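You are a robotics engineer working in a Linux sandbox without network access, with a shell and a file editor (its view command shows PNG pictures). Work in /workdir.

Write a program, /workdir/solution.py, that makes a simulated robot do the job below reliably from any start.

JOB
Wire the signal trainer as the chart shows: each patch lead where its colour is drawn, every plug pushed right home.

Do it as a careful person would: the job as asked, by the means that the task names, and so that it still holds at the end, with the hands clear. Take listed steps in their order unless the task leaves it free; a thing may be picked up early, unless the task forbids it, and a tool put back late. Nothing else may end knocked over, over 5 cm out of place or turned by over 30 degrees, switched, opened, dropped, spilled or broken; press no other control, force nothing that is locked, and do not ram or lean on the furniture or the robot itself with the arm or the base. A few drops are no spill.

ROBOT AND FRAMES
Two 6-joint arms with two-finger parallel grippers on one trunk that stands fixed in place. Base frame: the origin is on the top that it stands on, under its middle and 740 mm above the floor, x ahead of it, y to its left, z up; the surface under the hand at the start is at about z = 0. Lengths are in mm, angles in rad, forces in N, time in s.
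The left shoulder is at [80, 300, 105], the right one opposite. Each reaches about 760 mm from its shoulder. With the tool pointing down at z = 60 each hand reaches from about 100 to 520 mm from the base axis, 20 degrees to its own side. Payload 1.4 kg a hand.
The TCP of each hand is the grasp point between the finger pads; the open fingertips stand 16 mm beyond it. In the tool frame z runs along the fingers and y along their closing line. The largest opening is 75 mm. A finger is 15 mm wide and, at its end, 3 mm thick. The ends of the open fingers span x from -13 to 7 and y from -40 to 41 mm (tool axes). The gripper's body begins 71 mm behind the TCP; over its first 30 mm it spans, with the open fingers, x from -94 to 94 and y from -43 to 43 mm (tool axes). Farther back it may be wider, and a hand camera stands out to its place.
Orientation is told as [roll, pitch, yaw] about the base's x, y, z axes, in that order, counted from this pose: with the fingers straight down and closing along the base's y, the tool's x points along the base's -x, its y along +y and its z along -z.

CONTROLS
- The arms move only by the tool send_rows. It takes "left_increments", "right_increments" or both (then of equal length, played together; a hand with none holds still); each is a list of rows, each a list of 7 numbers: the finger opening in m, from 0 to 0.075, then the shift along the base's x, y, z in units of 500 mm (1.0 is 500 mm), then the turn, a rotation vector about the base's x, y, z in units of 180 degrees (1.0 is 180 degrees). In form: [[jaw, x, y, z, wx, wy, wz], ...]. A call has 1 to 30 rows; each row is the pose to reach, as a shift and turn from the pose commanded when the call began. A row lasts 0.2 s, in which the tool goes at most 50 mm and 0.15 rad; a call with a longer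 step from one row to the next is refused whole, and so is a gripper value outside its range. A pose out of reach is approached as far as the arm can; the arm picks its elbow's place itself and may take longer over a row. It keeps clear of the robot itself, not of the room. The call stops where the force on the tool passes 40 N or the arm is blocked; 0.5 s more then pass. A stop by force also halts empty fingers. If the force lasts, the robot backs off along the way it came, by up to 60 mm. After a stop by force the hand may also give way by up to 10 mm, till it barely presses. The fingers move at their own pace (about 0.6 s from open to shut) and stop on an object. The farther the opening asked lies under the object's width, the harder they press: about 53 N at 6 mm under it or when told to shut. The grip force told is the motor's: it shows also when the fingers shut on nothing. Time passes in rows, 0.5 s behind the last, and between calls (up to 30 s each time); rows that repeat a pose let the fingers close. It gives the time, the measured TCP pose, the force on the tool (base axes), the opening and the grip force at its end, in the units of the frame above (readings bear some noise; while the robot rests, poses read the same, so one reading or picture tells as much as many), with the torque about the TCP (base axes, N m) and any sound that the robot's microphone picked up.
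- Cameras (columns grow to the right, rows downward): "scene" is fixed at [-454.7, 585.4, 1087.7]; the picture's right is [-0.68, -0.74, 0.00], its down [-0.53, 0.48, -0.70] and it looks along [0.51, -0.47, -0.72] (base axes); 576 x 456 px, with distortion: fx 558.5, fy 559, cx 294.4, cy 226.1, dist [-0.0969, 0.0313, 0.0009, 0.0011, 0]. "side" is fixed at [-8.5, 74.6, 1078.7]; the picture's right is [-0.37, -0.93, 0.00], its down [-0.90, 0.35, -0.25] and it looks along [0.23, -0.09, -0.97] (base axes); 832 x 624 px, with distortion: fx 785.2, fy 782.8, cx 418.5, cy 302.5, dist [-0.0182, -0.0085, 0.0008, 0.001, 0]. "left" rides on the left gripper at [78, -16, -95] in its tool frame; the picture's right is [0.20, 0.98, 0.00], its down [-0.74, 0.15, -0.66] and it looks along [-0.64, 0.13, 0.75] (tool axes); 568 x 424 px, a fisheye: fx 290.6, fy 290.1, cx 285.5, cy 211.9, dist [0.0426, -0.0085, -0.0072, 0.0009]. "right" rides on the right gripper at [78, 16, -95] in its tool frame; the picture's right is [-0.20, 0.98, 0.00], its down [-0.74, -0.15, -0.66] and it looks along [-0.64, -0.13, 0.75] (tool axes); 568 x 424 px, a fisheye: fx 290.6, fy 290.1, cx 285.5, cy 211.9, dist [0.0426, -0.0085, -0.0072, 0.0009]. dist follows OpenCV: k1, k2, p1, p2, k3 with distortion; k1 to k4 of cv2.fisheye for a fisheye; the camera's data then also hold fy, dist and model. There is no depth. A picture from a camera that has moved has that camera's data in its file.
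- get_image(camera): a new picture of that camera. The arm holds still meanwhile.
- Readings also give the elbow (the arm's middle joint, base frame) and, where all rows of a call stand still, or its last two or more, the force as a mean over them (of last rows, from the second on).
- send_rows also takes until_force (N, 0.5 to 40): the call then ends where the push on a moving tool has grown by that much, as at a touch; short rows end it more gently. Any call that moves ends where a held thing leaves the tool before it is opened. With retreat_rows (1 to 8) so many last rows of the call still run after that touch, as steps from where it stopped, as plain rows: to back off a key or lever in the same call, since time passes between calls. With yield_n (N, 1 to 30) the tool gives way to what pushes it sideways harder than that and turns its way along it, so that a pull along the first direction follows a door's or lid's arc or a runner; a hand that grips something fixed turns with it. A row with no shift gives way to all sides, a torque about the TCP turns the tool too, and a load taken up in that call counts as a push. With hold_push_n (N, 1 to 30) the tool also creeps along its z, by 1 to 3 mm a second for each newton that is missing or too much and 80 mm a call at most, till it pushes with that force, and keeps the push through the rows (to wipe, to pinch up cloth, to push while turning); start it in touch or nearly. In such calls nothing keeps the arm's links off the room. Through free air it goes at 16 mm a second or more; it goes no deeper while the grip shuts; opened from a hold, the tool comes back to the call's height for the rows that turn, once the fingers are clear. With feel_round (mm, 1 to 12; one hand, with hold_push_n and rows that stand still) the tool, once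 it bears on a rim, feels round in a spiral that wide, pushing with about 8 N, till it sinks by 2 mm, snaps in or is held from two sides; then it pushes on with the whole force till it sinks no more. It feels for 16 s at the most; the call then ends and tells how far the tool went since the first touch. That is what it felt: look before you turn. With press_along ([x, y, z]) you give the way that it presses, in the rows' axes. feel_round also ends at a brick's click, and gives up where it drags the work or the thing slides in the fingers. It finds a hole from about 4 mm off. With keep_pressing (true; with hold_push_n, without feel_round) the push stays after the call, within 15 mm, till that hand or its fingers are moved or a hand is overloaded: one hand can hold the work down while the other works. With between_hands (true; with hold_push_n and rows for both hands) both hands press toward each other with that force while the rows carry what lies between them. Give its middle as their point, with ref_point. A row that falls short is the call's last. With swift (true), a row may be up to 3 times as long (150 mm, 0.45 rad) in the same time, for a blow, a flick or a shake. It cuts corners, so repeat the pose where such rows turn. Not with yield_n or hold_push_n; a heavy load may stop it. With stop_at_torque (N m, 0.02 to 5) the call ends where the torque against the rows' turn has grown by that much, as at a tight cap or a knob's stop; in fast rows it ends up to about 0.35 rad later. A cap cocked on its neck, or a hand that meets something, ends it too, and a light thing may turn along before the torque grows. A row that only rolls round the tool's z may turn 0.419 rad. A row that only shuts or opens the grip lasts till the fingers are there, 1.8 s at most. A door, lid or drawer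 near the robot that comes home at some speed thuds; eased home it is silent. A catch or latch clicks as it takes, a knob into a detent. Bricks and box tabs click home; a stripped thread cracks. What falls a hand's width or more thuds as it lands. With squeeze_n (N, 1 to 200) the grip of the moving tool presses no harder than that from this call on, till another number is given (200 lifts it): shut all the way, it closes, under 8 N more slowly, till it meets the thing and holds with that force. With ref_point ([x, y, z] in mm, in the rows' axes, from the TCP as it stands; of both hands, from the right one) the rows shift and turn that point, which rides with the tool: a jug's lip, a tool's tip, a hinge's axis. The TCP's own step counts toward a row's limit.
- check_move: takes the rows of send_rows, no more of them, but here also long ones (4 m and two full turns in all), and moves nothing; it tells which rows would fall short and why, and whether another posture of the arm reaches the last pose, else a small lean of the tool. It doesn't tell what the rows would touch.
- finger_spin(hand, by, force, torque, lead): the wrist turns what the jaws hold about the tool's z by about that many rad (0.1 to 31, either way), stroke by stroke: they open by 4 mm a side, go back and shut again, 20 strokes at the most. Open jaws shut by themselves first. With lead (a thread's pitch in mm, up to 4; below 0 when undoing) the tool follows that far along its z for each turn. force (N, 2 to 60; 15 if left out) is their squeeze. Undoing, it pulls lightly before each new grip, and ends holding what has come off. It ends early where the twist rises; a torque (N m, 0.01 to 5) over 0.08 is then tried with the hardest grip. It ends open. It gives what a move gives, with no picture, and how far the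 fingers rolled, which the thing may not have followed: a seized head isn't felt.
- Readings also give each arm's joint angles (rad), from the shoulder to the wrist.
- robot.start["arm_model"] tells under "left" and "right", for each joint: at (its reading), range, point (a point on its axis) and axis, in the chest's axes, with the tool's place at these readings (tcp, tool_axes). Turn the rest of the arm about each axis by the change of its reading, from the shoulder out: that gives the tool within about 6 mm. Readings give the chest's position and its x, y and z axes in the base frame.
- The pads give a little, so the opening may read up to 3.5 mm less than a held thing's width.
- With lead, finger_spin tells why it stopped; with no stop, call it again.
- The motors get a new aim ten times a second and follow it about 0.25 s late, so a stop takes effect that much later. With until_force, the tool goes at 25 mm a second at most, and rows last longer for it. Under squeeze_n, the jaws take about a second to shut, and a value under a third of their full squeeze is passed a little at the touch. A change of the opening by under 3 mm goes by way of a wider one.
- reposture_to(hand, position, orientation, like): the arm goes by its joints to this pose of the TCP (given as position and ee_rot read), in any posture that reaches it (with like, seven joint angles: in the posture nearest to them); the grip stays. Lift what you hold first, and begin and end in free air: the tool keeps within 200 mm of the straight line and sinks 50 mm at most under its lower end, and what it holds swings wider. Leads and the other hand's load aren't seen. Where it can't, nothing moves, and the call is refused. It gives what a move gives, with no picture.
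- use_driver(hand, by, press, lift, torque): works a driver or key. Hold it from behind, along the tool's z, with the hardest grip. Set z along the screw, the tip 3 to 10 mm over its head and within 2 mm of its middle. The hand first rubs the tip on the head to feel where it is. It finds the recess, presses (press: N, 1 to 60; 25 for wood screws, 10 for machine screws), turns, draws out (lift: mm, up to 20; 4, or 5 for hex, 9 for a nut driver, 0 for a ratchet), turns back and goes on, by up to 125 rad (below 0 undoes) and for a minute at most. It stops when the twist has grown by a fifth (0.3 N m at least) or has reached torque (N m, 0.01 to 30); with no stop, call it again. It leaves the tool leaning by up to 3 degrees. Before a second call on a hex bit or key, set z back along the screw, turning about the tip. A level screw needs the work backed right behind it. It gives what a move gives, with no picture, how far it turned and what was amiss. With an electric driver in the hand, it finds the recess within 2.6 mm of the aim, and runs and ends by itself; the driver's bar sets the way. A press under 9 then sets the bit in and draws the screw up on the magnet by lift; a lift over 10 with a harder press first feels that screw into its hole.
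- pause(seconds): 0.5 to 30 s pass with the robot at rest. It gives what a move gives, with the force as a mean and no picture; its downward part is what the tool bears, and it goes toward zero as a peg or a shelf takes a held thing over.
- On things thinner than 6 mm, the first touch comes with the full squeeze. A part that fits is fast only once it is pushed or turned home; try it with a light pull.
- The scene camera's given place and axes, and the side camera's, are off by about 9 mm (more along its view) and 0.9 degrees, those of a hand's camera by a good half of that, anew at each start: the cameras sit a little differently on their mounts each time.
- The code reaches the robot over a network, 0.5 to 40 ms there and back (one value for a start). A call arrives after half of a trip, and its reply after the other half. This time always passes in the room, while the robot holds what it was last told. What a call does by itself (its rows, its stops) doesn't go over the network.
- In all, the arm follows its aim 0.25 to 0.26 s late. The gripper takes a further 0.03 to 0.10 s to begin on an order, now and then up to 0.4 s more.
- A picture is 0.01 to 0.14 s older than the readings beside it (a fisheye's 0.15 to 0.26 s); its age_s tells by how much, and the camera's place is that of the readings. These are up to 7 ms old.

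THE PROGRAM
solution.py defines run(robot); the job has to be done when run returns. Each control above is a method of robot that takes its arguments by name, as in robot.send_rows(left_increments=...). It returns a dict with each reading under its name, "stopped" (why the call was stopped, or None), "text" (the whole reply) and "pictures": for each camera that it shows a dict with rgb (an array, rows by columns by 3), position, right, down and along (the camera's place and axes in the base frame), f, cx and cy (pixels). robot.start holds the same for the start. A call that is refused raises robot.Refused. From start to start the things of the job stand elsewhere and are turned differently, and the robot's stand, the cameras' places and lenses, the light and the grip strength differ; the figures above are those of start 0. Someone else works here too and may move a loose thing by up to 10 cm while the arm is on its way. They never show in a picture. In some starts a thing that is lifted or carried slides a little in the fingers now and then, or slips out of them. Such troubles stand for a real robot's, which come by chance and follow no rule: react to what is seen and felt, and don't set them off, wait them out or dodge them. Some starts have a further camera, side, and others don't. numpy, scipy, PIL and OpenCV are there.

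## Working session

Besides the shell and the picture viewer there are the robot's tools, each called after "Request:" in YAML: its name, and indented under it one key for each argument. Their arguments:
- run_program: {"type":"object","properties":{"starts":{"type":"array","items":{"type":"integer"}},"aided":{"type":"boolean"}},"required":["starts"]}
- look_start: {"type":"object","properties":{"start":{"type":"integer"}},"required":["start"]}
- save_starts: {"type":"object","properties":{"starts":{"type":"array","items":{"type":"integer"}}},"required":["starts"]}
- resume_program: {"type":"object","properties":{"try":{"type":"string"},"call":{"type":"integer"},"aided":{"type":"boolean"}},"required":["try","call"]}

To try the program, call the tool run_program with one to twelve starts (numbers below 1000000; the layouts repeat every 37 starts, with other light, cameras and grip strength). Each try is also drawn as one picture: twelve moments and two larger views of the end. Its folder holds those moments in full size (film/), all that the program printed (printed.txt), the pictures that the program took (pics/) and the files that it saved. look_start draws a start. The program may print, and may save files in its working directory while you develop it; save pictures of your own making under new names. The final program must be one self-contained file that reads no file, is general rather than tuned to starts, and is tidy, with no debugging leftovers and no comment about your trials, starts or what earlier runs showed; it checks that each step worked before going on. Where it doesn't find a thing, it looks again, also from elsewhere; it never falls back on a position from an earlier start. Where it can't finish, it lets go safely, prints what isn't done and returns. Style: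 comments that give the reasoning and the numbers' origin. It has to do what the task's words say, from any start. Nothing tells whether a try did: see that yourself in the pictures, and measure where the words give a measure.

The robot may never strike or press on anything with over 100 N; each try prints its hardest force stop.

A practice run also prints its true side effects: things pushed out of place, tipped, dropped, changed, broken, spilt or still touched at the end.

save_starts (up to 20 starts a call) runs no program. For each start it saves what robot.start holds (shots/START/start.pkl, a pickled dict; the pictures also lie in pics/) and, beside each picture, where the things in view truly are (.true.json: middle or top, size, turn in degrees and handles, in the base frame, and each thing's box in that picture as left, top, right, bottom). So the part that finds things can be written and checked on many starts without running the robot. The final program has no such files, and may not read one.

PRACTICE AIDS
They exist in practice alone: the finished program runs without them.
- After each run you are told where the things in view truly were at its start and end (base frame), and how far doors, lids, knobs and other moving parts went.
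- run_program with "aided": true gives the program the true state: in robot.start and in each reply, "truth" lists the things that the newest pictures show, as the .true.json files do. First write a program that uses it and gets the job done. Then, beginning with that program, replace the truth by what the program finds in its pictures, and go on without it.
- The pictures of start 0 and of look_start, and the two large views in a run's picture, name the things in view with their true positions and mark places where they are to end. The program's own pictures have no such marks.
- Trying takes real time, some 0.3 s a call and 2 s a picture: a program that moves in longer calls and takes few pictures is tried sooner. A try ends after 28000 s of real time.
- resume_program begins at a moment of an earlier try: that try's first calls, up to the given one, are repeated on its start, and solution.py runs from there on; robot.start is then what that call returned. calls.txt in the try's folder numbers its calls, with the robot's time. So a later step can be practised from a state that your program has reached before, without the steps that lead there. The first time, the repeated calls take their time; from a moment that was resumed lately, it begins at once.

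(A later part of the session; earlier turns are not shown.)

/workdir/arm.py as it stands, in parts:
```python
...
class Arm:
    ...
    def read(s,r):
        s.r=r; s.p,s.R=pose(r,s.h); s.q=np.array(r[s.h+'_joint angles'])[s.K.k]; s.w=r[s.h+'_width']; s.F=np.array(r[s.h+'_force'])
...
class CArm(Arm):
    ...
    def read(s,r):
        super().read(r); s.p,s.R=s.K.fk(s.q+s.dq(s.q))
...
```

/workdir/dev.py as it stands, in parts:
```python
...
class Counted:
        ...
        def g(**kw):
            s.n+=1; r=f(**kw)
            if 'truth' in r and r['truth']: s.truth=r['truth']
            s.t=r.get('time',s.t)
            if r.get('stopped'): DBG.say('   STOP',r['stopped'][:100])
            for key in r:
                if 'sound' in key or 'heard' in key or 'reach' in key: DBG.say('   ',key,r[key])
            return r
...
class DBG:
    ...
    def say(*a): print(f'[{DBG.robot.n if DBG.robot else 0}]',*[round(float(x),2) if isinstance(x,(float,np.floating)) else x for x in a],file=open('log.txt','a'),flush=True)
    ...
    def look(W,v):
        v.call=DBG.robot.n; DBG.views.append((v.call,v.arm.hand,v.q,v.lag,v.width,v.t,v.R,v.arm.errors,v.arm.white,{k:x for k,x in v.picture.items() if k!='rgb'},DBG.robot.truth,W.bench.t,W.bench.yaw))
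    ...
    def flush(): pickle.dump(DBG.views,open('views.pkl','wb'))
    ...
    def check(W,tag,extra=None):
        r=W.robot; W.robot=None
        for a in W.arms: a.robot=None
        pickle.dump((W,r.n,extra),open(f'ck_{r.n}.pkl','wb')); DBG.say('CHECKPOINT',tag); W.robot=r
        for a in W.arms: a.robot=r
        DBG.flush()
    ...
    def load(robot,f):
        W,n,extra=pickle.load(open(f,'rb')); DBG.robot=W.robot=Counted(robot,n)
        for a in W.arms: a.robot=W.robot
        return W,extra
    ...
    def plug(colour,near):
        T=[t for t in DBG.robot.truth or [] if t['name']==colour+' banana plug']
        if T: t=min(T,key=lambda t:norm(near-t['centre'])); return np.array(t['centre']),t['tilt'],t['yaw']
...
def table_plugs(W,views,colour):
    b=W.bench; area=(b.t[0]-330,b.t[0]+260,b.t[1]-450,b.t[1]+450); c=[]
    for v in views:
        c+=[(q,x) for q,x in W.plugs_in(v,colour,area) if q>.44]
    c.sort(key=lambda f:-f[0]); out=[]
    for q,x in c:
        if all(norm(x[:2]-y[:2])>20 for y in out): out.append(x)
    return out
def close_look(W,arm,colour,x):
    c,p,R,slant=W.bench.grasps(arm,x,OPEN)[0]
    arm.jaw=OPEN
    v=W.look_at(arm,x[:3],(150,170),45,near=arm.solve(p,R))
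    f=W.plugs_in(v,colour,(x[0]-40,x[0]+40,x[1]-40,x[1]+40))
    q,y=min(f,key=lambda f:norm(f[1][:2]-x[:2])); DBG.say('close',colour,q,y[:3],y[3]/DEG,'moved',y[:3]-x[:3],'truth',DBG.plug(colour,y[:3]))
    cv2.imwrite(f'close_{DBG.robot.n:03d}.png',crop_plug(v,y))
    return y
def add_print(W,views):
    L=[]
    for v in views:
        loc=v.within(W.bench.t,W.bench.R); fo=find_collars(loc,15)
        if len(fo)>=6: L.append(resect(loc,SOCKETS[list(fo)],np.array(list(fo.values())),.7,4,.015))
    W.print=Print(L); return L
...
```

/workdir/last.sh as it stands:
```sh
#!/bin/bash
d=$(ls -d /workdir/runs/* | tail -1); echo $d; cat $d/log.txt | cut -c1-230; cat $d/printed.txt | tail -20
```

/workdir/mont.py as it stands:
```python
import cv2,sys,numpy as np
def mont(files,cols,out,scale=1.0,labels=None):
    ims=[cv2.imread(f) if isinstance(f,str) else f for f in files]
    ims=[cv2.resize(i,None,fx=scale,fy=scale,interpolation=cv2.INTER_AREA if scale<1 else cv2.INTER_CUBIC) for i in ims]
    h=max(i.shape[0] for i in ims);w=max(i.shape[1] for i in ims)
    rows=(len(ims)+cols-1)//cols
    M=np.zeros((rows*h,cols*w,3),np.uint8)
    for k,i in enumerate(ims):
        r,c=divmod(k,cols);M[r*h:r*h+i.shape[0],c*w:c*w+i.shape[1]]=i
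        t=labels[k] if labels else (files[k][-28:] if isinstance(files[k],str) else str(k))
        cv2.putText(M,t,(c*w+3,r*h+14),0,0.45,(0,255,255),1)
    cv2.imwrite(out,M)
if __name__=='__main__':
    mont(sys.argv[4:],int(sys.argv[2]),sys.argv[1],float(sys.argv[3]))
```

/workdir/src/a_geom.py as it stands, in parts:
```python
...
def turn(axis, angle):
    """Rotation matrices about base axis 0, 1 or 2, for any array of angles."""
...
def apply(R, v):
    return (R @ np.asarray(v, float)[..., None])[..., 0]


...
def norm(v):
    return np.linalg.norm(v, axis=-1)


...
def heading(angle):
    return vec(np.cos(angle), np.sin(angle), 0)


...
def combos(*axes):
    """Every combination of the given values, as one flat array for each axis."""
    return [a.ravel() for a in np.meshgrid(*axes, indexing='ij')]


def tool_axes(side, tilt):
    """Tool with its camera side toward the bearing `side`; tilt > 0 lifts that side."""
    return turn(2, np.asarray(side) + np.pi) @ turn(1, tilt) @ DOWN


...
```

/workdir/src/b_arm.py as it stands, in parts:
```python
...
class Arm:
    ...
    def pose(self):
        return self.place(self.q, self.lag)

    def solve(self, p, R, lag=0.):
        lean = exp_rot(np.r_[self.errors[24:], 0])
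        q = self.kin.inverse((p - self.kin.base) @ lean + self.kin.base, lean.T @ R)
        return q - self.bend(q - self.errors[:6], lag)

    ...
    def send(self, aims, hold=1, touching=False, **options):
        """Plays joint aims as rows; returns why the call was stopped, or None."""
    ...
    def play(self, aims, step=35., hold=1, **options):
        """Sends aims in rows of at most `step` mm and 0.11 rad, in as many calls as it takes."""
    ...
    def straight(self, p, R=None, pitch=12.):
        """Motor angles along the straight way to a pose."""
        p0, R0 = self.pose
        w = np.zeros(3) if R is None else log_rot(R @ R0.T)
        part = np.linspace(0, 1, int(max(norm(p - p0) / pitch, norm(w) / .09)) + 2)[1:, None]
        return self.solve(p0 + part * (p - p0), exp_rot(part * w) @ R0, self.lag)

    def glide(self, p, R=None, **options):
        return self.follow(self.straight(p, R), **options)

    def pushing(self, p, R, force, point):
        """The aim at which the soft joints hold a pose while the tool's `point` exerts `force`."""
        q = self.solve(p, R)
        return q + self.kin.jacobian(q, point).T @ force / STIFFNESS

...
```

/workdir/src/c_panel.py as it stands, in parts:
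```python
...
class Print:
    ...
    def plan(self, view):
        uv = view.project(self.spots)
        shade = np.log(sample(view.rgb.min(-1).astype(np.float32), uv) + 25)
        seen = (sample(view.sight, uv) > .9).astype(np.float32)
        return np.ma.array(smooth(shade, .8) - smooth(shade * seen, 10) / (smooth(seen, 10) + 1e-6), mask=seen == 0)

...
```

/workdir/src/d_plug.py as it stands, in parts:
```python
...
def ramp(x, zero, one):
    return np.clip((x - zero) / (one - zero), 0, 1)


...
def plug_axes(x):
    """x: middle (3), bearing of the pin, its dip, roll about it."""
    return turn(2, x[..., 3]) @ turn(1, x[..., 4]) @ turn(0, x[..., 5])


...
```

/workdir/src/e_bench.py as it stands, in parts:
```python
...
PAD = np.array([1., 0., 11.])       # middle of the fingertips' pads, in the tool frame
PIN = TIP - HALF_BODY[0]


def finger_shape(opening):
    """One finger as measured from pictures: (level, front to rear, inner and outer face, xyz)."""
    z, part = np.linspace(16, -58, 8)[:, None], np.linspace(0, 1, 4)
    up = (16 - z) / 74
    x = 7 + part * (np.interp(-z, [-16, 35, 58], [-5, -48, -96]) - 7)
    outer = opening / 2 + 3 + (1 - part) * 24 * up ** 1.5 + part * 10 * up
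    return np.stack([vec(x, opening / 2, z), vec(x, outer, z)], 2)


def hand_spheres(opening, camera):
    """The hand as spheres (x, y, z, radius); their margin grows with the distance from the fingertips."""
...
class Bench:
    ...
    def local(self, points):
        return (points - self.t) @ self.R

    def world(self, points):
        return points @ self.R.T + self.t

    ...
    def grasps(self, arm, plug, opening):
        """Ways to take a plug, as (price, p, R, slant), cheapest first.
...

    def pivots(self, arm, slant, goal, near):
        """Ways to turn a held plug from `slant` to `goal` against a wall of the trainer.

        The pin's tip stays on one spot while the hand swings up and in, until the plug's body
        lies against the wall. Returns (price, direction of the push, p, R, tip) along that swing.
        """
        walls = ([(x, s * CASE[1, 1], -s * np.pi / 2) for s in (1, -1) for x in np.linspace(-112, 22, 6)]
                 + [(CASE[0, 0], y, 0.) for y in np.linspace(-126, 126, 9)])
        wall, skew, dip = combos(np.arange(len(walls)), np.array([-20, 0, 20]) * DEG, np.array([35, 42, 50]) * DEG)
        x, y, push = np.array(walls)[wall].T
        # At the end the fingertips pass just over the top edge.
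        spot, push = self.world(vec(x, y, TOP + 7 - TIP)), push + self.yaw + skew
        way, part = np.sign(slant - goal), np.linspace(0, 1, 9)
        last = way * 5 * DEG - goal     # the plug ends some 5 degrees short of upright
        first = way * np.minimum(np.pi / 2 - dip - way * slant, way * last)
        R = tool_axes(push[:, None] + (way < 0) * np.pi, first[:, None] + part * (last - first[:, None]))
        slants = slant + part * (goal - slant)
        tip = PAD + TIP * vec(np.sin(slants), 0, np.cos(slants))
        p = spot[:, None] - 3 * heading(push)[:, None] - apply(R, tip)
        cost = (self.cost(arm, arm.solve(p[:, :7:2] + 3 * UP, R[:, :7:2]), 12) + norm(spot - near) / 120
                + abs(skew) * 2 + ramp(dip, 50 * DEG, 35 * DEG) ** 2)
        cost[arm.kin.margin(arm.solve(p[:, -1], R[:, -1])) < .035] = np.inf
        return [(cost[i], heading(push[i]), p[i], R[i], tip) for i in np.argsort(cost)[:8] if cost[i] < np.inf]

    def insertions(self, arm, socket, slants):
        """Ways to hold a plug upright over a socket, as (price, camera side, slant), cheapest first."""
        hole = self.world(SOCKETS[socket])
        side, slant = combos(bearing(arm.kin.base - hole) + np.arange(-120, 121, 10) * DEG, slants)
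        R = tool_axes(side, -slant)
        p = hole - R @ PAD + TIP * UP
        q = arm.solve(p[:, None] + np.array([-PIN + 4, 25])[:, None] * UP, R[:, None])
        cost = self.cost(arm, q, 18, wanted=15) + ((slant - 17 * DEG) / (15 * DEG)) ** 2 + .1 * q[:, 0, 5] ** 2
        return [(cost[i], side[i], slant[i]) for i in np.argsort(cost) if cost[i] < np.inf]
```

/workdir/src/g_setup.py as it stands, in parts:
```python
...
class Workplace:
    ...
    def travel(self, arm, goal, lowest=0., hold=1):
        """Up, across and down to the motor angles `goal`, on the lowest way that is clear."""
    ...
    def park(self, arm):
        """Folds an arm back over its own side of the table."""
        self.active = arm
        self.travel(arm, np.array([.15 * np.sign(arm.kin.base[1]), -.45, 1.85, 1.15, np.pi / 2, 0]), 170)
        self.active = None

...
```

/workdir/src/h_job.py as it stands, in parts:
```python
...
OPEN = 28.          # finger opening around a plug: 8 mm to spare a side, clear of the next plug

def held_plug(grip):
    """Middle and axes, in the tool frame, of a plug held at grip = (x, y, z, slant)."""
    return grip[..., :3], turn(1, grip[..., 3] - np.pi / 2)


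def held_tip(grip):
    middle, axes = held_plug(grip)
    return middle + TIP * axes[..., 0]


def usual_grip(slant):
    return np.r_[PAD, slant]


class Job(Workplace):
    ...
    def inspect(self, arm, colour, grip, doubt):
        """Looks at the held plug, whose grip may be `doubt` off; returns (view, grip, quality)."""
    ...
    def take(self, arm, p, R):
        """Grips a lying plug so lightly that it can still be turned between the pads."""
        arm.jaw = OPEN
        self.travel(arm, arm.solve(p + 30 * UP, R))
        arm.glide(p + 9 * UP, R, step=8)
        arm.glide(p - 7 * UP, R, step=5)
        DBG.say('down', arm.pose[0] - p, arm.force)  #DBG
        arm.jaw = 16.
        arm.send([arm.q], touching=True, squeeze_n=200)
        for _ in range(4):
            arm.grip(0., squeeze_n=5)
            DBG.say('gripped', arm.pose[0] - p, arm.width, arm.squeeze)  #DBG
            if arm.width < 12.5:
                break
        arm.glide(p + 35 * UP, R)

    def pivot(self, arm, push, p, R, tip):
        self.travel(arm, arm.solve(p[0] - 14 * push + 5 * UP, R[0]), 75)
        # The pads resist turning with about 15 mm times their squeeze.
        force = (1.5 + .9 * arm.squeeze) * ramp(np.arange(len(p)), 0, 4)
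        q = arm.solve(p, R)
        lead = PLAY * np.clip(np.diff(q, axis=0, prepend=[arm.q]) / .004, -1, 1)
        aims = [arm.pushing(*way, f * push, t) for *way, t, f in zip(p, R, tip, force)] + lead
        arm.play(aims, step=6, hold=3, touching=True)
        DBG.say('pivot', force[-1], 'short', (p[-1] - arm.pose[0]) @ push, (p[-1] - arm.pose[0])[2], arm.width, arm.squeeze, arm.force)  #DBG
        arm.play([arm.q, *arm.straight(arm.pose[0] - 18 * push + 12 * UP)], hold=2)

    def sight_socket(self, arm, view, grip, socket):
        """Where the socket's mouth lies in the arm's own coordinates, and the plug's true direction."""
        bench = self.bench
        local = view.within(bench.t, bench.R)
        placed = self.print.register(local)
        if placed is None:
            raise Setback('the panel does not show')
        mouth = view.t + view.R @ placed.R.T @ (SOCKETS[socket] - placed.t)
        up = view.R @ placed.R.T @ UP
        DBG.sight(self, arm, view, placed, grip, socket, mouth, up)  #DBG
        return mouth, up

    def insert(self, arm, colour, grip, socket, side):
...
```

Request:
resume_program:
  try: "014_start0"
  call: 45
  aided: true

```text
start 0: the program crashed; ended at 229 s after 51 calls; force stops 0; side effects: yellow patch a is still touched; picture: runs/026_start0/film.png
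truly, at the start (base frame, mm): red patch lead middle [176.0, 173.0, 3.0]; red banana plug middle [140.0, 76.0, 6.0], turned -105.0 degrees; red banana plug middle [179.0, 69.0, 6.0], turned -107.0 degrees; green patch lead middle [174.0, -263.0, 3.0]; green banana plug middle [128.0, -171.0, 6.0], turned -65.0 degrees; green banana plug middle [166.0, -160.0, 6.0], turned -74.0 degrees; yellow patch lead middle [316.0, 271.0, 3.0]; yellow banana plug middle [323.0, 168.0, 6.0], turned -59.0 degrees; yellow banana plug middle [362.0, 178.0, 6.0], turned -78.0 degrees; white patch lead middle [393.0, -386.0, 4.0]; white banana plug middle [339.0, -294.0, 6.0], turned -90.0 degrees; white banana plug middle [378.0, -286.0, 6.0], turned 125.0 degrees; blue patch lead middle [456.0, 305.0, 3.0]; blue banana plug middle [407.0, 214.0, 6.0], turned -110.0 degrees; blue banana plug middle [445.0, 202.0, 6.0], turned -102.0 degrees; black patch lead middle [447.0, -365.0, 4.0]
truly, at the end (base frame, mm): red patch lead middle [176.0, 173.0, 3.0]; red banana plug middle [140.0, 76.0, 6.0], turned -105.0 degrees; red banana plug middle [179.0, 69.0, 6.0], turned -107.0 degrees; green patch lead middle [174.0, -263.0, 3.0]; green banana plug middle [128.0, -171.0, 6.0], turned -65.0 degrees; green banana plug middle [166.0, -160.0, 6.0], turned -74.0 degrees; yellow patch lead middle [255.0, 141.0, 56.0]; yellow banana plug middle [294.0, 69.0, 85.0], turned 117.0 degrees; yellow banana plug middle [367.0, 172.0, 6.0], turned -91.0 degrees; white patch lead middle [393.0, -386.0, 4.0]; white banana plug middle [339.0, -294.0, 6.0], turned -90.0 degrees; white banana plug middle [378.0, -286.0, 6.0], turned 125.0 degrees; blue patch lead middle [456.0, 305.0, 3.0]; blue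 banana plug middle [407.0, 214.0, 6.0], turned -110.0 degrees; blue banana plug middle [445.0, 202.0, 6.0], turned -102.0 degrees; black patch lead middle [447.0, -365.0, 4.0]
Traceback (most recent call last):
  File "solution.py", line 9, in run
    one_plug(W,arm,colour,P[0],8); DBG.check(W,'one',views)
    ~~~~~~~~^^^^^^^^^^^^^^^^^^^^^
  File "/workdir/dev.py", line 109, in one_plug
    W.insert(arm,colour,grip,socket,side)
    ~~~~~~~~^^^^^^^^^^^^^^^^^^^^^^^^^^^^^
  File "/workdir/src/h_job.py", line 113, in insert
    raise Setback('missed')
dev.Setback: missed
```

```bash
cd /workdir; ./last.sh;  d=$(ls -d runs/* | tail -1); python3 mont.py v/a.png 6 0.55 $(ls $d/close*png $d/held*png $d/sight*png | sort -t_ -k3)
```

```text
/workdir/runs/026_start0
[45] travel left way 1 spare 0 to [339.2 143.3  81. ]
[47] close yellow 0.82 [334.1 167.6   7.4] 284.25 moved [-0.5  0.8  1.6] truth (array([323., 168.,   6.]), 90, -59.0)
[47] grasp 0.3 [332.6 173.7  16.4] -50.14
[47] travel left way 1 spare 0 to [332.6 173.7  46.4]
[50] down [-0.2  1.7  1. ] [ 0.7  6.6 12.1]
[52] gripped [ 2.9 -0.7  1.7] 11.4 6.6
[53] pivot plan 0.93 [-0. -1.  0.] [313.6 113.7  61.6] goal 15.0
[53] travel left way 1 spare 0 to [313.8 127.7  66.6]
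[55] pivot 7.44 short 3.55 6.25 11.7 7.4 [ 6.   2.2 -0.5]
[57] held yellow [ 4.1 -0.3 11.4] 17.5 q 0.42 w 11.7 tilt 2.1 truth tilt 26 d [11.3 -5.8  2.8]
[58] travel left way 1 spare 0 to [305.   64.6 111.1]
[60] held yellow [ 4.4  0.2 11.3] 16.4 q 0.23 w 10.8 tilt 1.2 truth tilt 27 d [ 9.6 -6.2  3. ]
[60] sight 8 tip-hole [-0.3 -0.8 18.3] axis [ 1.  -0.7] mouth-kin [-0.2  0.3  0.2] onplane [ 10.4 -14.7]
[67] peck 0.77 [-1.   0.9 -1.7] [-4.8  4.2  8.8] None
[68] held yellow [ 5.6  0.9 11.2] 18.7 q 0.35 w 10.8 tilt 3.8 truth tilt 24 d [ 9.8 -5.   1.8]
[68] sight 8 tip-hole [-1.   0.5 -0.9] axis [-0.8  1.1] mouth-kin [-0.2  0.6 -0.6] onplane [-1.5  1.2]
[74] peck 0.41 [-0.5  0.6 -0.4] [-5.9  3.2  8.1] None
[75] held yellow [5.7 0.4 9.8] 18.2 q 0.38 w 10.8 tilt 3.3 truth tilt 24 d [ 9.2 -3.8  3.3]
[75] sight 8 tip-hole [-0.6  0.2  0.2] axis [-0.8  1. ] mouth-kin [-0.2  0.7 -0.4] onplane [-0.5  0.1]
[84] peck 0.06 [-0.3 -0.1  0.6] [-5.4  3.  10. ] None
[85] held yellow [6.3 0.2 8.5] 17.5 q 0.38 w 10.8 tilt 2.7 truth tilt 24 d [ 9.4 -3.8  4.3]
[85] sight 8 tip-hole [-0.3 -0.5  1.3] axis [-0.7  1.2] mouth-kin [-0.3  0.7 -0.6] onplane [ 0.4 -1.5]
[93] peck 0.12 [-1.5  0.   1.9] [-5.7  4.1 11.6] None
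[94] held yellow [7.  0.1 7. ] 16.8 q 0.39 w 10.8 tilt 2.6 truth tilt 24 d [ 8.5 -2.7  5.6]
[94] sight 8 tip-hole [-1.3 -0.6  2.5] axis [-1.4  1.5] mouth-kin [-0.4  0.9 -0.5] onplane [ 0.  -2.3]
Traceback (most recent call last):
  File "solution.py", line 9, in run
    one_plug(W,arm,colour,P[0],8); DBG.check(W,'one',views)
    ~~~~~~~~^^^^^^^^^^^^^^^^^^^^^
  File "/workdir/dev.py", line 109, in one_plug
    W.insert(arm,colour,grip,socket,side)
    ~~~~~~~~^^^^^^^^^^^^^^^^^^^^^^^^^^^^^
  File "/workdir/src/h_job.py", line 113, in insert
    raise Setback('missed')
dev.Setback: missed
```

View /workdir/v/a.png

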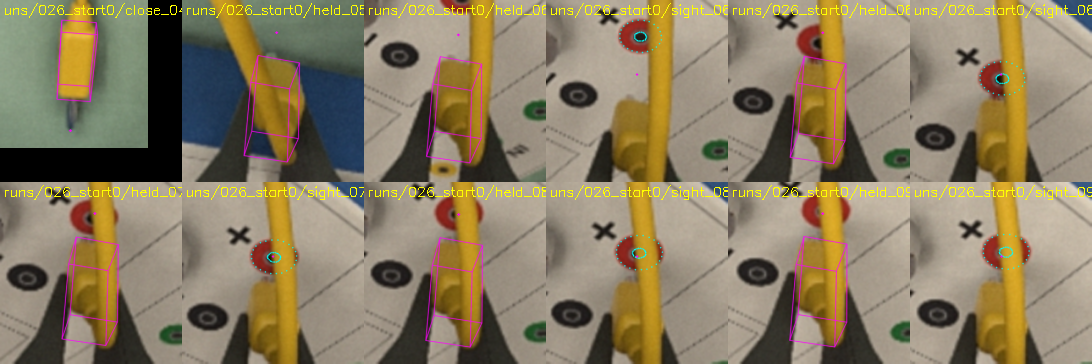

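```bash
cd /workdir; cat >> dev.py <<'EOF'
DBG.gauge=np.zeros(3)
def true_grip(arm,colour,near=0.):
    p,R=arm.pose; t=DBG.plug(colour,p)
    if t is None or norm(t[0]+DBG.gauge-p)>50: return None
    s=np.arange(-120,120,.25)*DEG; u=vec(np.sin(s),0,np.cos(s))@R.T; e=abs(np.degrees(np.arccos(-u[:,2]))-t[1])+.02*abs(s-near)/DEG
    i=e.argmin(); m=(t[0]+DBG.gauge-4.5*u[i]-p)@R
    return np.r_[m,s[i]]
def tg(W,arm,colour,tag,near,push=None):
    W.look(arm); g=true_grip(arm,colour,near); p,R=arm.pose
    if g is None: DBG.say(tag,None); return
    L=W.bench.local
    DBG.say(tag,'grip',g[:3],round(g[3]/DEG),'tooltilt',round(np.degrees(np.arcsin(R[2,0])),1),'pad',L(p+R@PAD),'tip',L(p+R@held_tip(g)),'w',arm.width,arm.squeeze,arm.force)
    return g
EOF
python3 - <<'EOF'
s=open('/workdir/dev.py').read()
s=s.replace("    cv2.imwrite(f'close_","    t=DBG.plug(colour,y[:3])\n    if t: DBG.gauge=(y[:3]+4.5*plug_axes(y)[:,0]-t[0])*[1,1,0]; DBG.say('gauge',DBG.gauge)\n    cv2.imwrite(f'close_")
open('/workdir/dev.py','w').write(s)
EOF
cat > solution.py <<'EOF'
import sys
sys.path.insert(0,'/workdir')
from dev import *
def run(robot):
  try:
    W,views=DBG.load(robot,'/workdir/runs/014_start0/ck_45.pkl'); add_print(W,views)
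    colour='yellow'; arm=W.arms[0]
    x=sorted(table_plugs(W,views,colour),key=lambda x:x[0])[0]
    x=close_look(W,arm,colour,x)
    c,p,R,slant=W.bench.grasps(arm,x,OPEN)[0]
    W.take(arm,p,R); tg(W,arm,colour,'taken',slant); DBG.check(W,'taken',(x,slant,DBG.gauge))
    c,push,p,R,tip=W.bench.pivots(arm,slant,15*DEG,x[:3])[0]
    W.travel(arm, arm.solve(p[0] - 14 * push + 5 * UP, R[0]), 75)
    force = (1.5 + .9 * arm.squeeze) * ramp(np.arange(len(p)), 0, 4)
    q = arm.solve(p, R)
    lead = PLAY * np.clip(np.diff(q, axis=0, prepend=[arm.q]) / .004, -1, 1)
    aims = [arm.pushing(*way, f * push, t) for *way, t, f in zip(p, R, tip, force)] + lead
    for k,a in enumerate(aims):
        arm.play([a],step=6,touching=True); DBG.say('  plan pad',W.bench.local(p[k]+R[k]@PAD),'tilt',np.degrees(np.arcsin(R[k][2,0])),'F',force[k]); g=tg(W,arm,colour,k,slant); slant=g[3] if g is not None else slant
    arm.play([arm.q, *arm.straight(arm.pose[0] - 18 * push + 12 * UP)], hold=2); tg(W,arm,colour,'off',slant)
    robot.pause(seconds=10); tg(W,arm,colour,'later',slant)
  finally: DBG.flush()
EOF
```

```text
(no output)
```

Request:
resume_program:
  try: "014_start0"
  call: 45
  aided: true

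```text
start 0: the program ran to its end; ended at 175 s after 32 calls; force stops 0; side effects: yellow patch a is still touched; picture: runs/027_start0/film.png
truly, at the start (base frame, mm): red patch lead middle [176.0, 173.0, 3.0]; red banana plug middle [140.0, 76.0, 6.0], turned -105.0 degrees; red banana plug middle [179.0, 69.0, 6.0], turned -107.0 degrees; green patch lead middle [174.0, -263.0, 3.0]; green banana plug middle [128.0, -171.0, 6.0], turned -65.0 degrees; green banana plug middle [166.0, -160.0, 6.0], turned -74.0 degrees; yellow patch lead middle [316.0, 271.0, 3.0]; yellow banana plug middle [323.0, 168.0, 6.0], turned -59.0 degrees; yellow banana plug middle [362.0, 178.0, 6.0], turned -78.0 degrees; white patch lead middle [393.0, -386.0, 4.0]; white banana plug middle [339.0, -294.0, 6.0], turned -90.0 degrees; white banana plug middle [378.0, -286.0, 6.0], turned 125.0 degrees; blue patch lead middle [456.0, 305.0, 3.0]; blue banana plug middle [407.0, 214.0, 6.0], turned -110.0 degrees; blue banana plug middle [445.0, 202.0, 6.0], turned -102.0 degrees; black patch lead middle [447.0, -365.0, 4.0]
truly, at the end (base frame, mm): red patch lead middle [176.0, 173.0, 3.0]; red banana plug middle [140.0, 76.0, 6.0], turned -105.0 degrees; red banana plug middle [179.0, 69.0, 6.0], turned -107.0 degrees; green patch lead middle [174.0, -263.0, 3.0]; green banana plug middle [128.0, -171.0, 6.0], turned -65.0 degrees; green banana plug middle [166.0, -160.0, 6.0], turned -74.0 degrees; yellow patch lead middle [278.0, 213.0, 48.0]; yellow banana plug middle [298.0, 129.0, 42.0], turned 92.0 degrees; yellow banana plug middle [365.0, 168.0, 6.0], turned -154.0 degrees; white patch lead middle [393.0, -386.0, 4.0]; white banana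 plug middle [339.0, -294.0, 6.0], turned -90.0 degrees; white banana plug middle [378.0, -286.0, 6.0], turned 125.0 degrees; blue patch lead middle [456.0, 305.0, 3.0]; blue banana plug middle [407.0, 214.0, 6.0], turned -110.0 degrees; blue banana plug middle [445.0, 202.0, 6.0], turned -102.0 degrees; black patch lead middle [447.0, -365.0, 4.0]
```

```bash
cd /workdir; ./last.sh
```

```text
/workdir/runs/027_start0
[45] travel left way 1 spare 0 to [339.2 143.3  81. ]
[47] close yellow 0.84 [334.2 167.9   7.4] 284.27 moved [-0.5  1.   1.6] truth (array([323., 168.,   6.]), 90, -59.0)
[47] gauge [12.3 -4.5  0. ]
[47] travel left way 1 spare 0 to [332.6 174.   46.5]
[50] down [-0.5  3.2  1. ] [-0.1  8.3 13.1]
[52] gripped [2.8 0.5 1.3] 11.4 7.2
[54] taken grip [ 2.8  1.2 13.3] -49 tooltilt -40.2 pad [-39.7 214.2  34. ] tip [-31.  185.3  30.5] w 11.4 6.4 [-1.2  1.5 -4.2]
[54] CHECKPOINT taken
[54] travel left way 1 spare 0 to [313.8 127.7  66.6]
[56]   plan pad [-58.4 165.8  51. ] tilt 10.06 F 0.0
[57] 0 grip [-0.2  2.3 14.9] -49 tooltilt 11.1 pad [-59.9 167.   45.6] tip [-58.2 148.   17.9] w 11.4 7.1 [-3.6  6.2 -2.3]
[58]   plan pad [-58.4 164.   52.4] tilt 6.3 F 1.91
[59] 1 grip [ 1.4  2.1 14.6] -48 tooltilt 8.3 pad [-59.7 165.7  44. ] tip [-58.1 147.3  17.5] w 11.4 7.4 [ 5.1 -3.8  0. ]
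[60]   plan pad [-58.4 162.1  53.6] tilt 2.55 F 3.81
[61] 2 grip [ 3.   2.1 14. ] -44 tooltilt 3.8 pad [-59.8 164.4  44.3] tip [-58.1 147.4  18.4] w 11.7 6.9 [ 3.9 -2.3  0.6]
[62]   plan pad [-58.4 160.1  54.8] tilt -1.21 F 5.71
[63] 3 grip [ 6.4  3.1 15.2] -28 tooltilt -1.1 pad [-60.7 156.6  48.3] tip [-58.  147.4  17.7] w 11.7 8.4 [ 4.4 -0.9  2.1]
[64]   plan pad [-58.4 158.   55.7] tilt -4.97 F 7.62
[65] 4 grip [ 8.   2.9 14.5] -21 tooltilt -4.7 pad [-60.5 154.   49.2] tip [-58.2 147.5  18.1] w 11.4 7.5 [4.6 0.3 1.3]
[66]   plan pad [-58.4 155.8  56.5] tilt -8.73 F 7.62
[67] 5 grip [ 8.3  2.8 14.9] -17 tooltilt -8.3 pad [-60.3 152.9  50. ] tip [-58.1 146.9  17.9] w 11.7 7.2 [5.5 0.9 1.9]
[68]   plan pad [-58.4 153.6  57.1] tilt -12.48 F 7.62
[69] 6 grip [ 9.5  3.2 14.7] -13 tooltilt -11.0 pad [-60.7 151.9  50.4] tip [-58.  147.3  17.7] w 11.4 7.1 [5.4 2.1 0.6]
[70]   plan pad [-58.4 151.4  57.6] tilt -16.24 F 7.62
[71] 7 grip [ 9.5  2.8 14.4] -9 tooltilt -14.7 pad [-60.3 152.2  50.6] tip [-58.1 147.4  17.7] w 11.4 6.8 [5.8 1.7 0.8]
[72]   plan pad [-58.4 149.1  57.9] tilt -20.0 F 7.62
[73] 8 grip [ 9.7  3.  13.9] -7 tooltilt -17.8 pad [-60.4 152.3  50.6] tip [-58.2 146.9  17.9] w 11.7 6.9 [5.1 2.8 0.2]
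[75] off grip [ 7.9  0.9 14.6] -7 tooltilt -15.9 pad [-62.4 168.8  50.6] tip [-62.8 162.8  17.5] w 11.4 6.8 [ 2.1 -2.8 -2.1]
[76] later grip [ 8.6  0.8 13.4] -7 tooltilt -15.9 pad [-62.4 168.8  50.6] tip [-62.8 163.8  18.5] w 11.4 6.8 [ 2.1 -2.8 -2.1]
```

```bash
cd /workdir; python3 - <<'EOF'
s=open('src/e_bench.py').read()
old=s[s.index("    def pivots(self"):s.index("    def insertions(self")]
new='''    def pivots(self, arm, grip, goal, near):
        """Ways to turn a held plug to the slant `goal` against a wall of the trainer.

        The pin's tip stays on one spot while the hand swings up and in: first till the plug is
        nearly upright, then tilting. Returns (price, direction of the push, p, R, grips) along it.
        """
        walls = ([(x, s * CASE[1, 1], -s * np.pi / 2) for s in (1, -1) for x in np.linspace(-112, 22, 6)]
                 + [(CASE[0, 0], y, 0.) for y in np.linspace(-126, 126, 9)])
        wall, skew, dip = combos(np.arange(len(walls)), np.array([-20, 0, 20]) * DEG, np.array([35, 42, 50]) * DEG)
        x, y, push = np.array(walls)[wall].T
        spot, push = self.world(vec(x, y, TOP - 14)), push + self.yaw + skew
        way, part = np.sign(grip[3] - goal), np.linspace(0, 1, 9)
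        last = way * 8 * DEG - goal
        first = way * np.minimum(np.pi / 2 - dip - way * grip[3], way * last)
        R = tool_axes(push[:, None] + (way < 0) * np.pi, first[:, None] + ramp(part, .35, 1) * (last - first[:, None]))
        grips = grip + part[:, None] * (goal - grip[3]) * np.array([SLIDE, 0, 0, 1])
        p = spot[:, None] - 2 * heading(push)[:, None] - apply(R, held_tip(grips))
        cost = (self.cost(arm, arm.solve(p[:, ::2] + 2 * UP, R[:, ::2]), 12) + norm(spot - near) / 120
                + abs(skew) * 2 + ramp(dip, 50 * DEG, 35 * DEG) ** 2)
        return [(cost[i], heading(push[i]), p[i], R[i], grips) for i in np.argsort(cost)[:8] if cost[i] < np.inf]

'''
s=s.replace(old,new)
s=s.replace('''PIN = TIP - HALF_BODY[0]
''','''PIN = TIP - HALF_BODY[0]
SLIDE = 9.                          # mm that a plug slides across the pads for each rad that it is turned


def held_plug(grip):
    """Middle and axes, in the tool frame, of a plug held at grip = (x, y, z, slant)."""
    return grip[..., :3], turn(1, grip[..., 3] - np.pi / 2)


def held_tip(grip):
    middle, axes = held_plug(grip)
    return middle + TIP * axes[..., 0]
''')
open('src/e_bench.py','w').write(s)
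s=open('src/h_job.py').read()
s=s[:s.index("def held_plug(")]+s[s.index("def usual_grip("):]
old=s[s.index("    def pivot(self"):s.index("    def sight_socket(")]
new='''    def pivot(self, arm, push, p, R, grips):
        """Pushes the pin against the wall until the hand has come to the end of the planned swing."""
        before = p[0] - 12 * push
        self.travel(arm, arm.solve(before, R[0]), 75)
        if abs(arm.pose[0][2] - before[2]) > 2.5:
            arm.glide(before, R[0], step=5)
        DBG.say('before', arm.pose[0] - before)  #DBG
        # Turning takes about 0.65 times the squeeze; the swing starts with less and adds the rest.
        force, q, tips = .5 + .45 * arm.squeeze, arm.solve(p, R), held_tip(grips)
        lag, leads = arm.lag, []
        for change in np.diff(q, axis=0, prepend=[arm.q]):
            lag = np.where(abs(change) > .003, PLAY * np.sign(change), lag)
            leads.append(lag)
        aims = [arm.pushing(*pose, force * share * push, tip)
                for *pose, tip, share in zip(p, R, tips, ramp(np.arange(len(p)), 0, 2))]
        arm.play(np.array(aims) + leads, step=5, touching=True)
        for _ in range(7):
            short = (p[-1] + R[-1] @ PAD - arm.pose[0] - arm.pose[1] @ PAD)
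            DBG.say('pivot', force, 'short', short @ push, short[2], arm.width, arm.squeeze, arm.force)  #DBG
            if short @ push < 2.5:
                break
            force += min(1.2, .22 * short @ push)       # the wrist gives 4 mm a newton
            arm.play([arm.pushing(p[-1], R[-1], force * push, tips[-1]) + lag], step=3, touching=True)
        arm.play([arm.q, *arm.straight(arm.pose[0] - 18 * push + 12 * UP)], hold=2)
        return grips[-1]

'''
s=s.replace(old,new)
open('src/h_job.py','w').write(s)
EOF
cat > solution.py <<'EOF'
import sys
sys.path.insert(0,'/workdir')
from dev import *
def run(robot):
  try:
    W,(x,slant,DBG.gauge)=DBG.load(robot,'/workdir/runs/027_start0/ck_54.pkl'); DBG.gauge[1]=-6.3
    colour='yellow'; arm=W.arms[0]
    c,*plan=W.bench.pivots(arm,usual_grip(slant),15*DEG,x[:3])[0]
    g=W.pivot(arm,*plan); DBG.say('expected',g); tg(W,arm,colour,'off',g[3])
    v,grip,q=W.inspect(arm,colour,g,np.array([3,1,3,12*DEG]))
    arm.grip(0.,squeeze_n=200)
    c,side,_=W.bench.insertions(arm,8,[grip[3]])[0]
    W.insert(arm,colour,grip,8,side); DBG.check(W,'one')
    # second plug, camera on the pin's side
    x=close_look(W,arm,colour,np.array([368+12,172-6,6,-1.4,0,0]))
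    G=W.bench.grasps(arm,x,OPEN); c,p,R,slant=([g for g in G if g[3]>0] or G)[0]; DBG.say('grasp',c,slant/DEG)
    W.take(arm,p,R); tg(W,arm,colour,'taken',slant); DBG.check(W,'taken',(x,slant,DBG.gauge))
    c,*plan=W.bench.pivots(arm,usual_grip(slant),20*DEG,x[:3])[0]; DBG.say(c,plan[0],plan[1][0])
    g=W.pivot(arm,*plan); DBG.say('expected',g); tg(W,arm,colour,'off',g[3])
    v,grip,q=W.inspect(arm,colour,g,np.array([3,1,3,12*DEG]))
    arm.grip(0.,squeeze_n=200)
    c,side,_=W.bench.insertions(arm,3,[grip[3]])[0]
    W.insert(arm,colour,grip,3,side); DBG.check(W,'two')
    W.look(arm); W.park(arm); robot.get_image(camera='side')
  finally: DBG.flush()
EOF
```

```text
(no output)
```

Request:
resume_program:
  try: "027_start0"
  call: 54
  aided: true

```text
start 0: the program crashed; ended at 277 s after 71 calls; force stops 0; side effects: yellow patch b is still touched; yellow patch is still touched; picture: runs/028_start0/film.png
truly, at the start (base frame, mm): red patch lead middle [176.0, 173.0, 3.0]; red banana plug middle [140.0, 76.0, 6.0], turned -105.0 degrees; red banana plug middle [179.0, 69.0, 6.0], turned -107.0 degrees; green patch lead middle [174.0, -263.0, 3.0]; green banana plug middle [128.0, -171.0, 6.0], turned -65.0 degrees; green banana plug middle [166.0, -160.0, 6.0], turned -74.0 degrees; yellow patch lead middle [316.0, 271.0, 3.0]; yellow banana plug middle [323.0, 168.0, 6.0], turned -59.0 degrees; yellow banana plug middle [362.0, 178.0, 6.0], turned -78.0 degrees; white patch lead middle [393.0, -386.0, 4.0]; white banana plug middle [339.0, -294.0, 6.0], turned -90.0 degrees; white banana plug middle [378.0, -286.0, 6.0], turned 125.0 degrees; blue patch lead middle [456.0, 305.0, 3.0]; blue banana plug middle [407.0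, 214.0, 6.0], turned -110.0 degrees; blue banana plug middle [445.0, 202.0, 6.0], turned -102.0 degrees; black patch lead middle [447.0, -365.0, 4.0]
truly, at the end (base frame, mm): red patch lead middle [176.0, 173.0, 3.0]; red banana plug middle [140.0, 76.0, 6.0], turned -105.0 degrees; red banana plug middle [179.0, 69.0, 6.0], turned -107.0 degrees; green patch lead middle [174.0, -263.0, 3.0]; green banana plug middle [128.0, -171.0, 6.0], turned -65.0 degrees; green banana plug middle [166.0, -160.0, 6.0], turned -74.0 degrees; yellow patch lead middle [301.0, 16.0, 147.0]; yellow banana plug middle [295.0, 71.0, 60.0], turned 116.0 degrees; yellow banana plug middle [356.0, -24.0, 88.0], turned -110.0 degrees; white patch lead middle [393.0, -386.0, 4.0]; white banana plug middle [339.0, -294.0, 6.0], turned -90.0 degrees; white banana plug middle [378.0, -286.0, 6.0], turned 125.0 degrees; blue patch lead middle [456.0, 305.0, 3.0]; blue banana plug middle [407.0, 214.0, 6.0], turned -110.0 degrees; blue banana plug middle [445.0, 202.0, 6.0], turned -102.0 degrees; black patch lead middle [447.0, -365.0, 4.0]
Traceback (most recent call last):
  File "solution.py", line 23, in run
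    W.insert(arm,colour,grip,3,side); DBG.check(W,'two')
    ~~~~~~~~^^^^^^^^^^^^^^^^^^^^^^^^
  File "/workdir/src/h_job.py", line 118, in insert
    raise Setback('missed')
dev.Setback: missed
```

```bash
cd /workdir; cat > crops.sh <<'EOF'
#!/bin/bash
d=${3:-$(ls -d /workdir/runs/* | tail -1)}; cd $d; python3 /workdir/mont.py /workdir/v/a.png ${1:-6} ${2:-0.55} $(ls close_*png held_*png sight_*png 2>/dev/null | sort -t_ -k2)
EOF
chmod +x crops.sh; cat $(ls -d runs/* | tail -1)/log.txt; ./crops.sh
```

```text
[54] travel left way 1 spare 0 to [313.7 124.7  70.6]
[55] before [ 1.  -4.4  1.3]
[56] pivot 3.52 short 5.89 6.92 11.7 7.1 [ 4.1 -1.4  1.9]
[57] pivot 4.71 short 2.34 6.18 11.7 8.2 [2.1 0.5 1.4]
[58] expected [11.2  0.  11.   0.3]
[59] off grip [11.7  0.5 12.6] 18 tooltilt -20.1 pad [-63.9 159.5  63.7] tip [-65.1 167.7  28.6] w 11.7 7.8 [ 0.3 -2.4 -2.1]
[60] held yellow [11.7  0.1 12.4] 21.1 q 0.81 w 11.7 tilt 3.1 truth tilt 4 d [11.8 -6.   0.2]
[61] travel left way 1 spare 0 to [307.3  59.1 114.8]
[63] held yellow [11.8  0.1 12.4] 21.8 q 0.53 w 10.8 tilt 1.2 truth tilt 1 d [10.5 -5.5  0.1]
[63] sight 8 tip-hole [ 2.9 -0.8 19.6] axis [0.4 1.1] mouth-kin [ 0.2  0.9 -0. ] onplane [ 14.6 -15.6]
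[67] peck 0.47 [ 0.2 -0.8 -8.1] [-0.5 -0.7  4.2] None
[68] held yellow [11.1  0.6 12. ] 18.2 q 0.34 w 10.8 tilt 1.5 truth tilt 2 d [11.2 -6.3  1. ]
[68] sight 8 tip-hole [ 0.5 -0.3 -7.1] axis [-0.8  1.7] mouth-kin [-0.1  0.4 -1. ] onplane [-3.6  4.9]
[69]     heard snap
[69] home [ -0.1   0.7 -17.4] [-1.1  1.2 22.8] snap
[71] held yellow [11.9  0.2 12.4] 20.5 q 0.46 w 10.8 tilt 0.5 truth tilt 2 d [10.7 -5.9  0.2]
[71] sight 8 tip-hole [  0.4  -0.2 -16.4] axis [-0.7  1.6] mouth-kin [0.3 0.1 0.2] onplane [-9.  11.7]
[73] CHECKPOINT one
[73] travel left way 2 spare 0 to [385.8 142.7  81.2]
[75] close yellow 0.84 [377.6 165.4   6.4] 7.31 moved [-2.4 -0.6  0.4] truth (array([370., 172.,   6.]), 90, -81.0)
[75] gauge [12.1 -6.   0. ]
[75] grasp 0.3 -54.84
[75] travel left way 1 spare 0 to [372.2 164.7  46. ]
[78] down [-0.8  1.   1.7] [-1.8  1.7 12.8]
[80] gripped [ 2.  -4.1  1.5] 11.1 17.5
[82] taken grip [ 3.8  1.2 11.9] -54 tooltilt -35.6 pad [  4.8 214.4  33.5] tip [ 32.7 219.4  30.6] w 11.1 17.8 [-1.4 -0.1 -4.3]
[82] CHECKPOINT taken
[82] 0.99 [-0. -1.  0.] [367.2 115.7  67.9]
[82] travel left way 1 spare 0 to [367.4 127.7  67.9]
[83] before [ 2.7 -0.3  2.2]
[85] pivot 8.55 short -36.03 -7.23 11.4 2.3 [ 5.8 -0.9  0.9]
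[86] expected [12.8  0.  11.   0.3]
[87] off grip [24.2  1.4 -3.1] 10 tooltilt -36.4 pad [ -2.6 118.   77.4] tip [ -0.5 131.3  48.3] w 11.4 1.8 [ 2.  -2.3 -2.5]
[88] held yellow [13.3  1.6  4.8] 43.5 q 0.61 w 11.4 tilt 7.1 truth tilt 27 d [ 11.5 -16.8  -0.4]
[89] travel left way 1 spare 0 to [375.9 -35.8 111.7]
[91] held yellow [13.8  2.   4.7] 45.6 q 0.62 w 10.2 tilt 2.5 truth tilt 20 d [18.8 -8.4  0.7]
[91] sight 3 tip-hole [-2.1  2.8 19.3] axis [-2.1  1.5] mouth-kin [ 0.7 -0.2 -0.1] onplane [36.1 -1.3]
[98] peck 1.22 [-1.3 -1.5 -1.4] [-2.3  3.2  5.5] None
[99] held yellow [14.4  1.9  4.3] 49.0 q 0.62 w 10.2 tilt 3.6 truth tilt 18 d [16.8 -9.2  0.9]
[99] sight 3 tip-hole [-0.1 -0.8 -1.4] axis [0.2 0.8] mouth-kin [-0.5 -0.9 -0.1] onplane [-3.  -0.5]
[108] peck 0.97 [ 0.1 -1.  -1.6] [-6.4  5.8  5.8] None
[109] held yellow [14.7  1.9  3.3] 48.6 q 0.62 w 10.2 tilt 3.9 truth tilt 19 d [17.  -7.5  0.5]
[109] sight 3 tip-hole [-0.1 -1.4 -1.2] axis [-0.7  0.4] mouth-kin [ 0.9  0.2 -0.5] onplane [-2.7 -1.1]
[114] peck 0.55 [-1.9 -0.1 -0.5] [-0.3  1.8  4. ] None
[115] held yellow [15.2  1.5  2.4] 46.4 q 0.61 w 10.2 tilt 1.4 truth tilt 19 d [15.3 -8.1  1.2]
[115] sight 3 tip-hole [-1.3  0.1 -0.5] axis [-0.3  0.7] mouth-kin [ 0.1 -0.5 -0.1] onplane [-2.4  0.2]
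[122] peck 0.23 [ 0.5 -0.4 -0.9] [-6.3  6.5  6.2] None
[123] held yellow [16.2  1.4  1.1] 47.6 q 0.6 w 10.2 tilt 2.5 truth tilt 20 d [14.4 -8.2  0.4]
[123] sight 3 tip-hole [ 0.5 -0.5 -0.3] axis [-0.3  0.5] mouth-kin [ 0.8 -0.1 -0.7] onplane [-0.2 -0.5]
```

View /workdir/v/a.png

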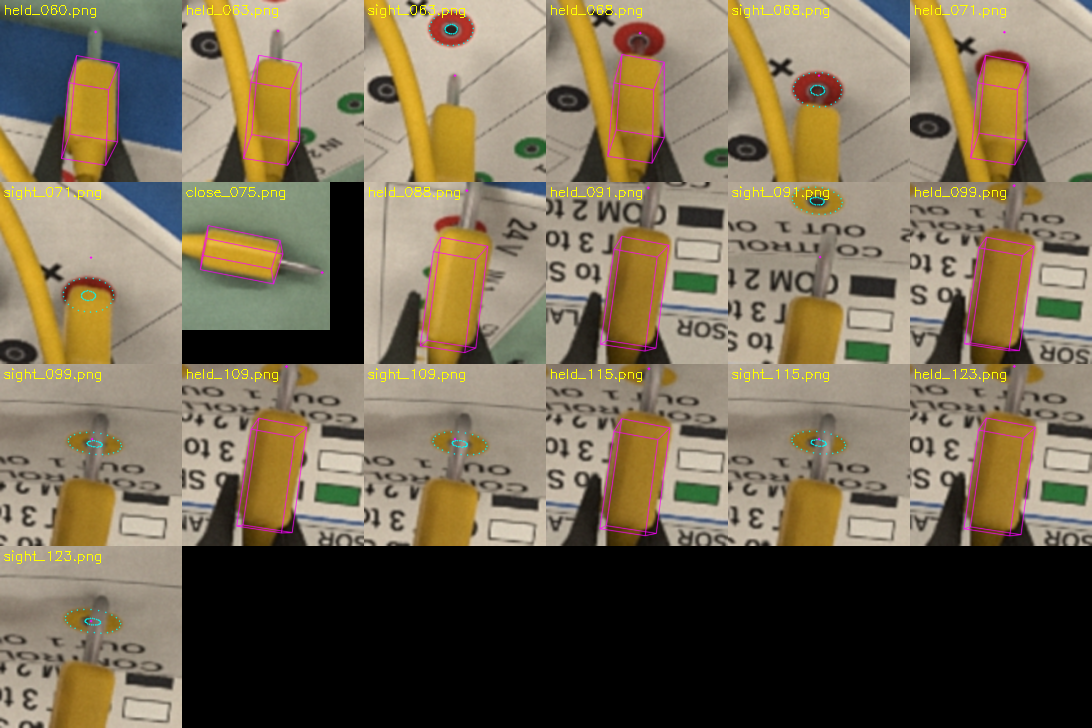

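```bash
cd /workdir; python3 - <<'EOF'
s=open('src/h_job.py').read()
old=s[s.index("        arm.jaw = 16.\n"):s.index("        arm.glide(p + 35 * UP, R)")]
new='''        arm.jaw = 16.
        arm.send([arm.q], touching=True, squeeze_n=200)
        for _ in range(8):
            arm.grip(0., squeeze_n=4)
            DBG.say('gripped', arm.pose[0] - p, arm.width, arm.squeeze)  #DBG
            if arm.squeeze > 9:         # a grip can be made harder but not lighter: begin again
                arm.grip(16., squeeze_n=200)
            elif arm.width < 12.5:
                break
'''
s=s.replace(old,new)
open('src/h_job.py','w').write(s)
s=open('dev.py').read()
s+='''
def trial(W,arm,colour,x,way,back,goal):
    x=close_look(W,arm,colour,x)
    y=x.copy(); y[:3]-=back*plug_axes(x)[:,0]; y[2]=6
    G=[g for g in W.bench.grasps(arm,y,OPEN) if g[3]*way>0]
    if not G: DBG.say('no grasp',colour,way); return
    c,p,R,slant=G[0]; DBG.say('== TRIAL',colour,'way',way,'back',back,'slant',slant/DEG,'cost',c)
    g0=np.r_[PAD+back*vec(np.sin(slant),0,np.cos(slant)),slant]
    P=W.bench.pivots(arm,g0,goal*DEG,x[:3])
    if not P: DBG.say('no pivot'); return
    W.take(arm,p,R); tg(W,arm,colour,'taken',slant)
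    g=W.pivot(arm,*P[0][1:]); DBG.say('expected',g[:3],goal); tg(W,arm,colour,'off',g[3])
    W.inspect(arm,colour,g,np.array([4,1,4,12*DEG]))
    W.travel(arm,arm.solve(p+35*UP,R),80); arm.grip(28.,squeeze_n=200); arm.glide(p+80*UP)
'''
open('dev.py','w').write(s)
EOF
cat > solution.py <<'EOF'
import sys
sys.path.insert(0,'/workdir')
from dev import *
def run(robot):
  try:
    W,views=DBG.load(robot,'/workdir/runs/014_start0/ck_45.pkl'); add_print(W,views)
    L,Rr=W.arms
    P={c:sorted(table_plugs(W,views,c),key=lambda x:x[0]) for c in('yellow','blue','red','white','green')}
    for arm,c,i,way,back,goal in((L,'blue',1,-1,7,15),(L,'yellow',0,-1,4,15),(L,'red',1,-1,4,8),(Rr,'white',0,1,0,22),(Rr,'green',1,-1,7,15),(Rr,'white',1,1,3,22),(Rr,'red',0,1,0,22),(L,'yellow',1,1,-3,22),(L,'blue',0,-1,4,15)):
        try: trial(W,arm,c,P[c][i],way,back,goal)
        except (Setback,ValueError) as e: DBG.say('FAIL',repr(e))
  finally: DBG.flush()
EOF
```

```text
(no output)
```

Request:
resume_program:
  try: "014_start0"
  call: 45
  aided: true

```text
start 0: the program crashed; ended at 209 s after 36 calls; force stops 0; side effects: none; picture: runs/029_start0/film.png
truly, at the start (base frame, mm): red patch lead middle [176.0, 173.0, 3.0]; red banana plug middle [140.0, 76.0, 6.0], turned -105.0 degrees; red banana plug middle [179.0, 69.0, 6.0], turned -107.0 degrees; green patch lead middle [174.0, -263.0, 3.0]; green banana plug middle [128.0, -171.0, 6.0], turned -65.0 degrees; green banana plug middle [166.0, -160.0, 6.0], turned -74.0 degrees; yellow patch lead middle [316.0, 271.0, 3.0]; yellow banana plug middle [323.0, 168.0, 6.0], turned -59.0 degrees; yellow banana plug middle [362.0, 178.0, 6.0], turned -78.0 degrees; white patch lead middle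 [393.0, -386.0, 4.0]; white banana plug middle [339.0, -294.0, 6.0], turned -90.0 degrees; white banana plug middle [378.0, -286.0, 6.0], turned 125.0 degrees; blue patch lead middle [456.0, 305.0, 3.0]; blue banana plug middle [407.0, 214.0, 6.0], turned -110.0 degrees; blue banana plug middle [445.0, 202.0, 6.0], turned -102.0 degrees; black patch lead middle [447.0, -365.0, 4.0]
truly, at the end (base frame, mm): red patch lead middle [176.0, 173.0, 3.0]; red banana plug middle [140.0, 76.0, 6.0], turned -105.0 degrees; red banana plug middle [179.0, 69.0, 6.0], turned -107.0 degrees; green patch lead middle [174.0, -263.0, 3.0]; green banana plug middle [128.0, -171.0, 6.0], turned -65.0 degrees; green banana plug middle [166.0, -160.0, 6.0], turned -74.0 degrees; yellow patch lead middle [296.0, 251.0, 3.0]; yellow banana plug middle [328.0, 148.0, 6.0], turned -56.0 degrees; yellow banana plug middle [363.0, 177.0, 6.0], turned -83.0 degrees; white patch lead middle [393.0, -386.0, 4.0]; white banana plug middle [339.0, -294.0, 6.0], turned -90.0 degrees; white banana plug middle [378.0, -286.0, 6.0], turned 125.0 degrees; blue patch lead middle [419.0, 284.0, 15.0]; blue banana plug middle [409.0, 188.0, 6.0], turned -4.0 degrees; blue banana plug middle [464.0, 195.0, 8.0], turned 49.0 degrees; black patch lead middle [447.0, -365.0, 4.0]
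Traceback (most recent call last):
  File "solution.py", line 10, in run
    try: trial(W,arm,c,P[c][i],way,back,goal)
                       ~~~~^^^
IndexError: list index out of range
```

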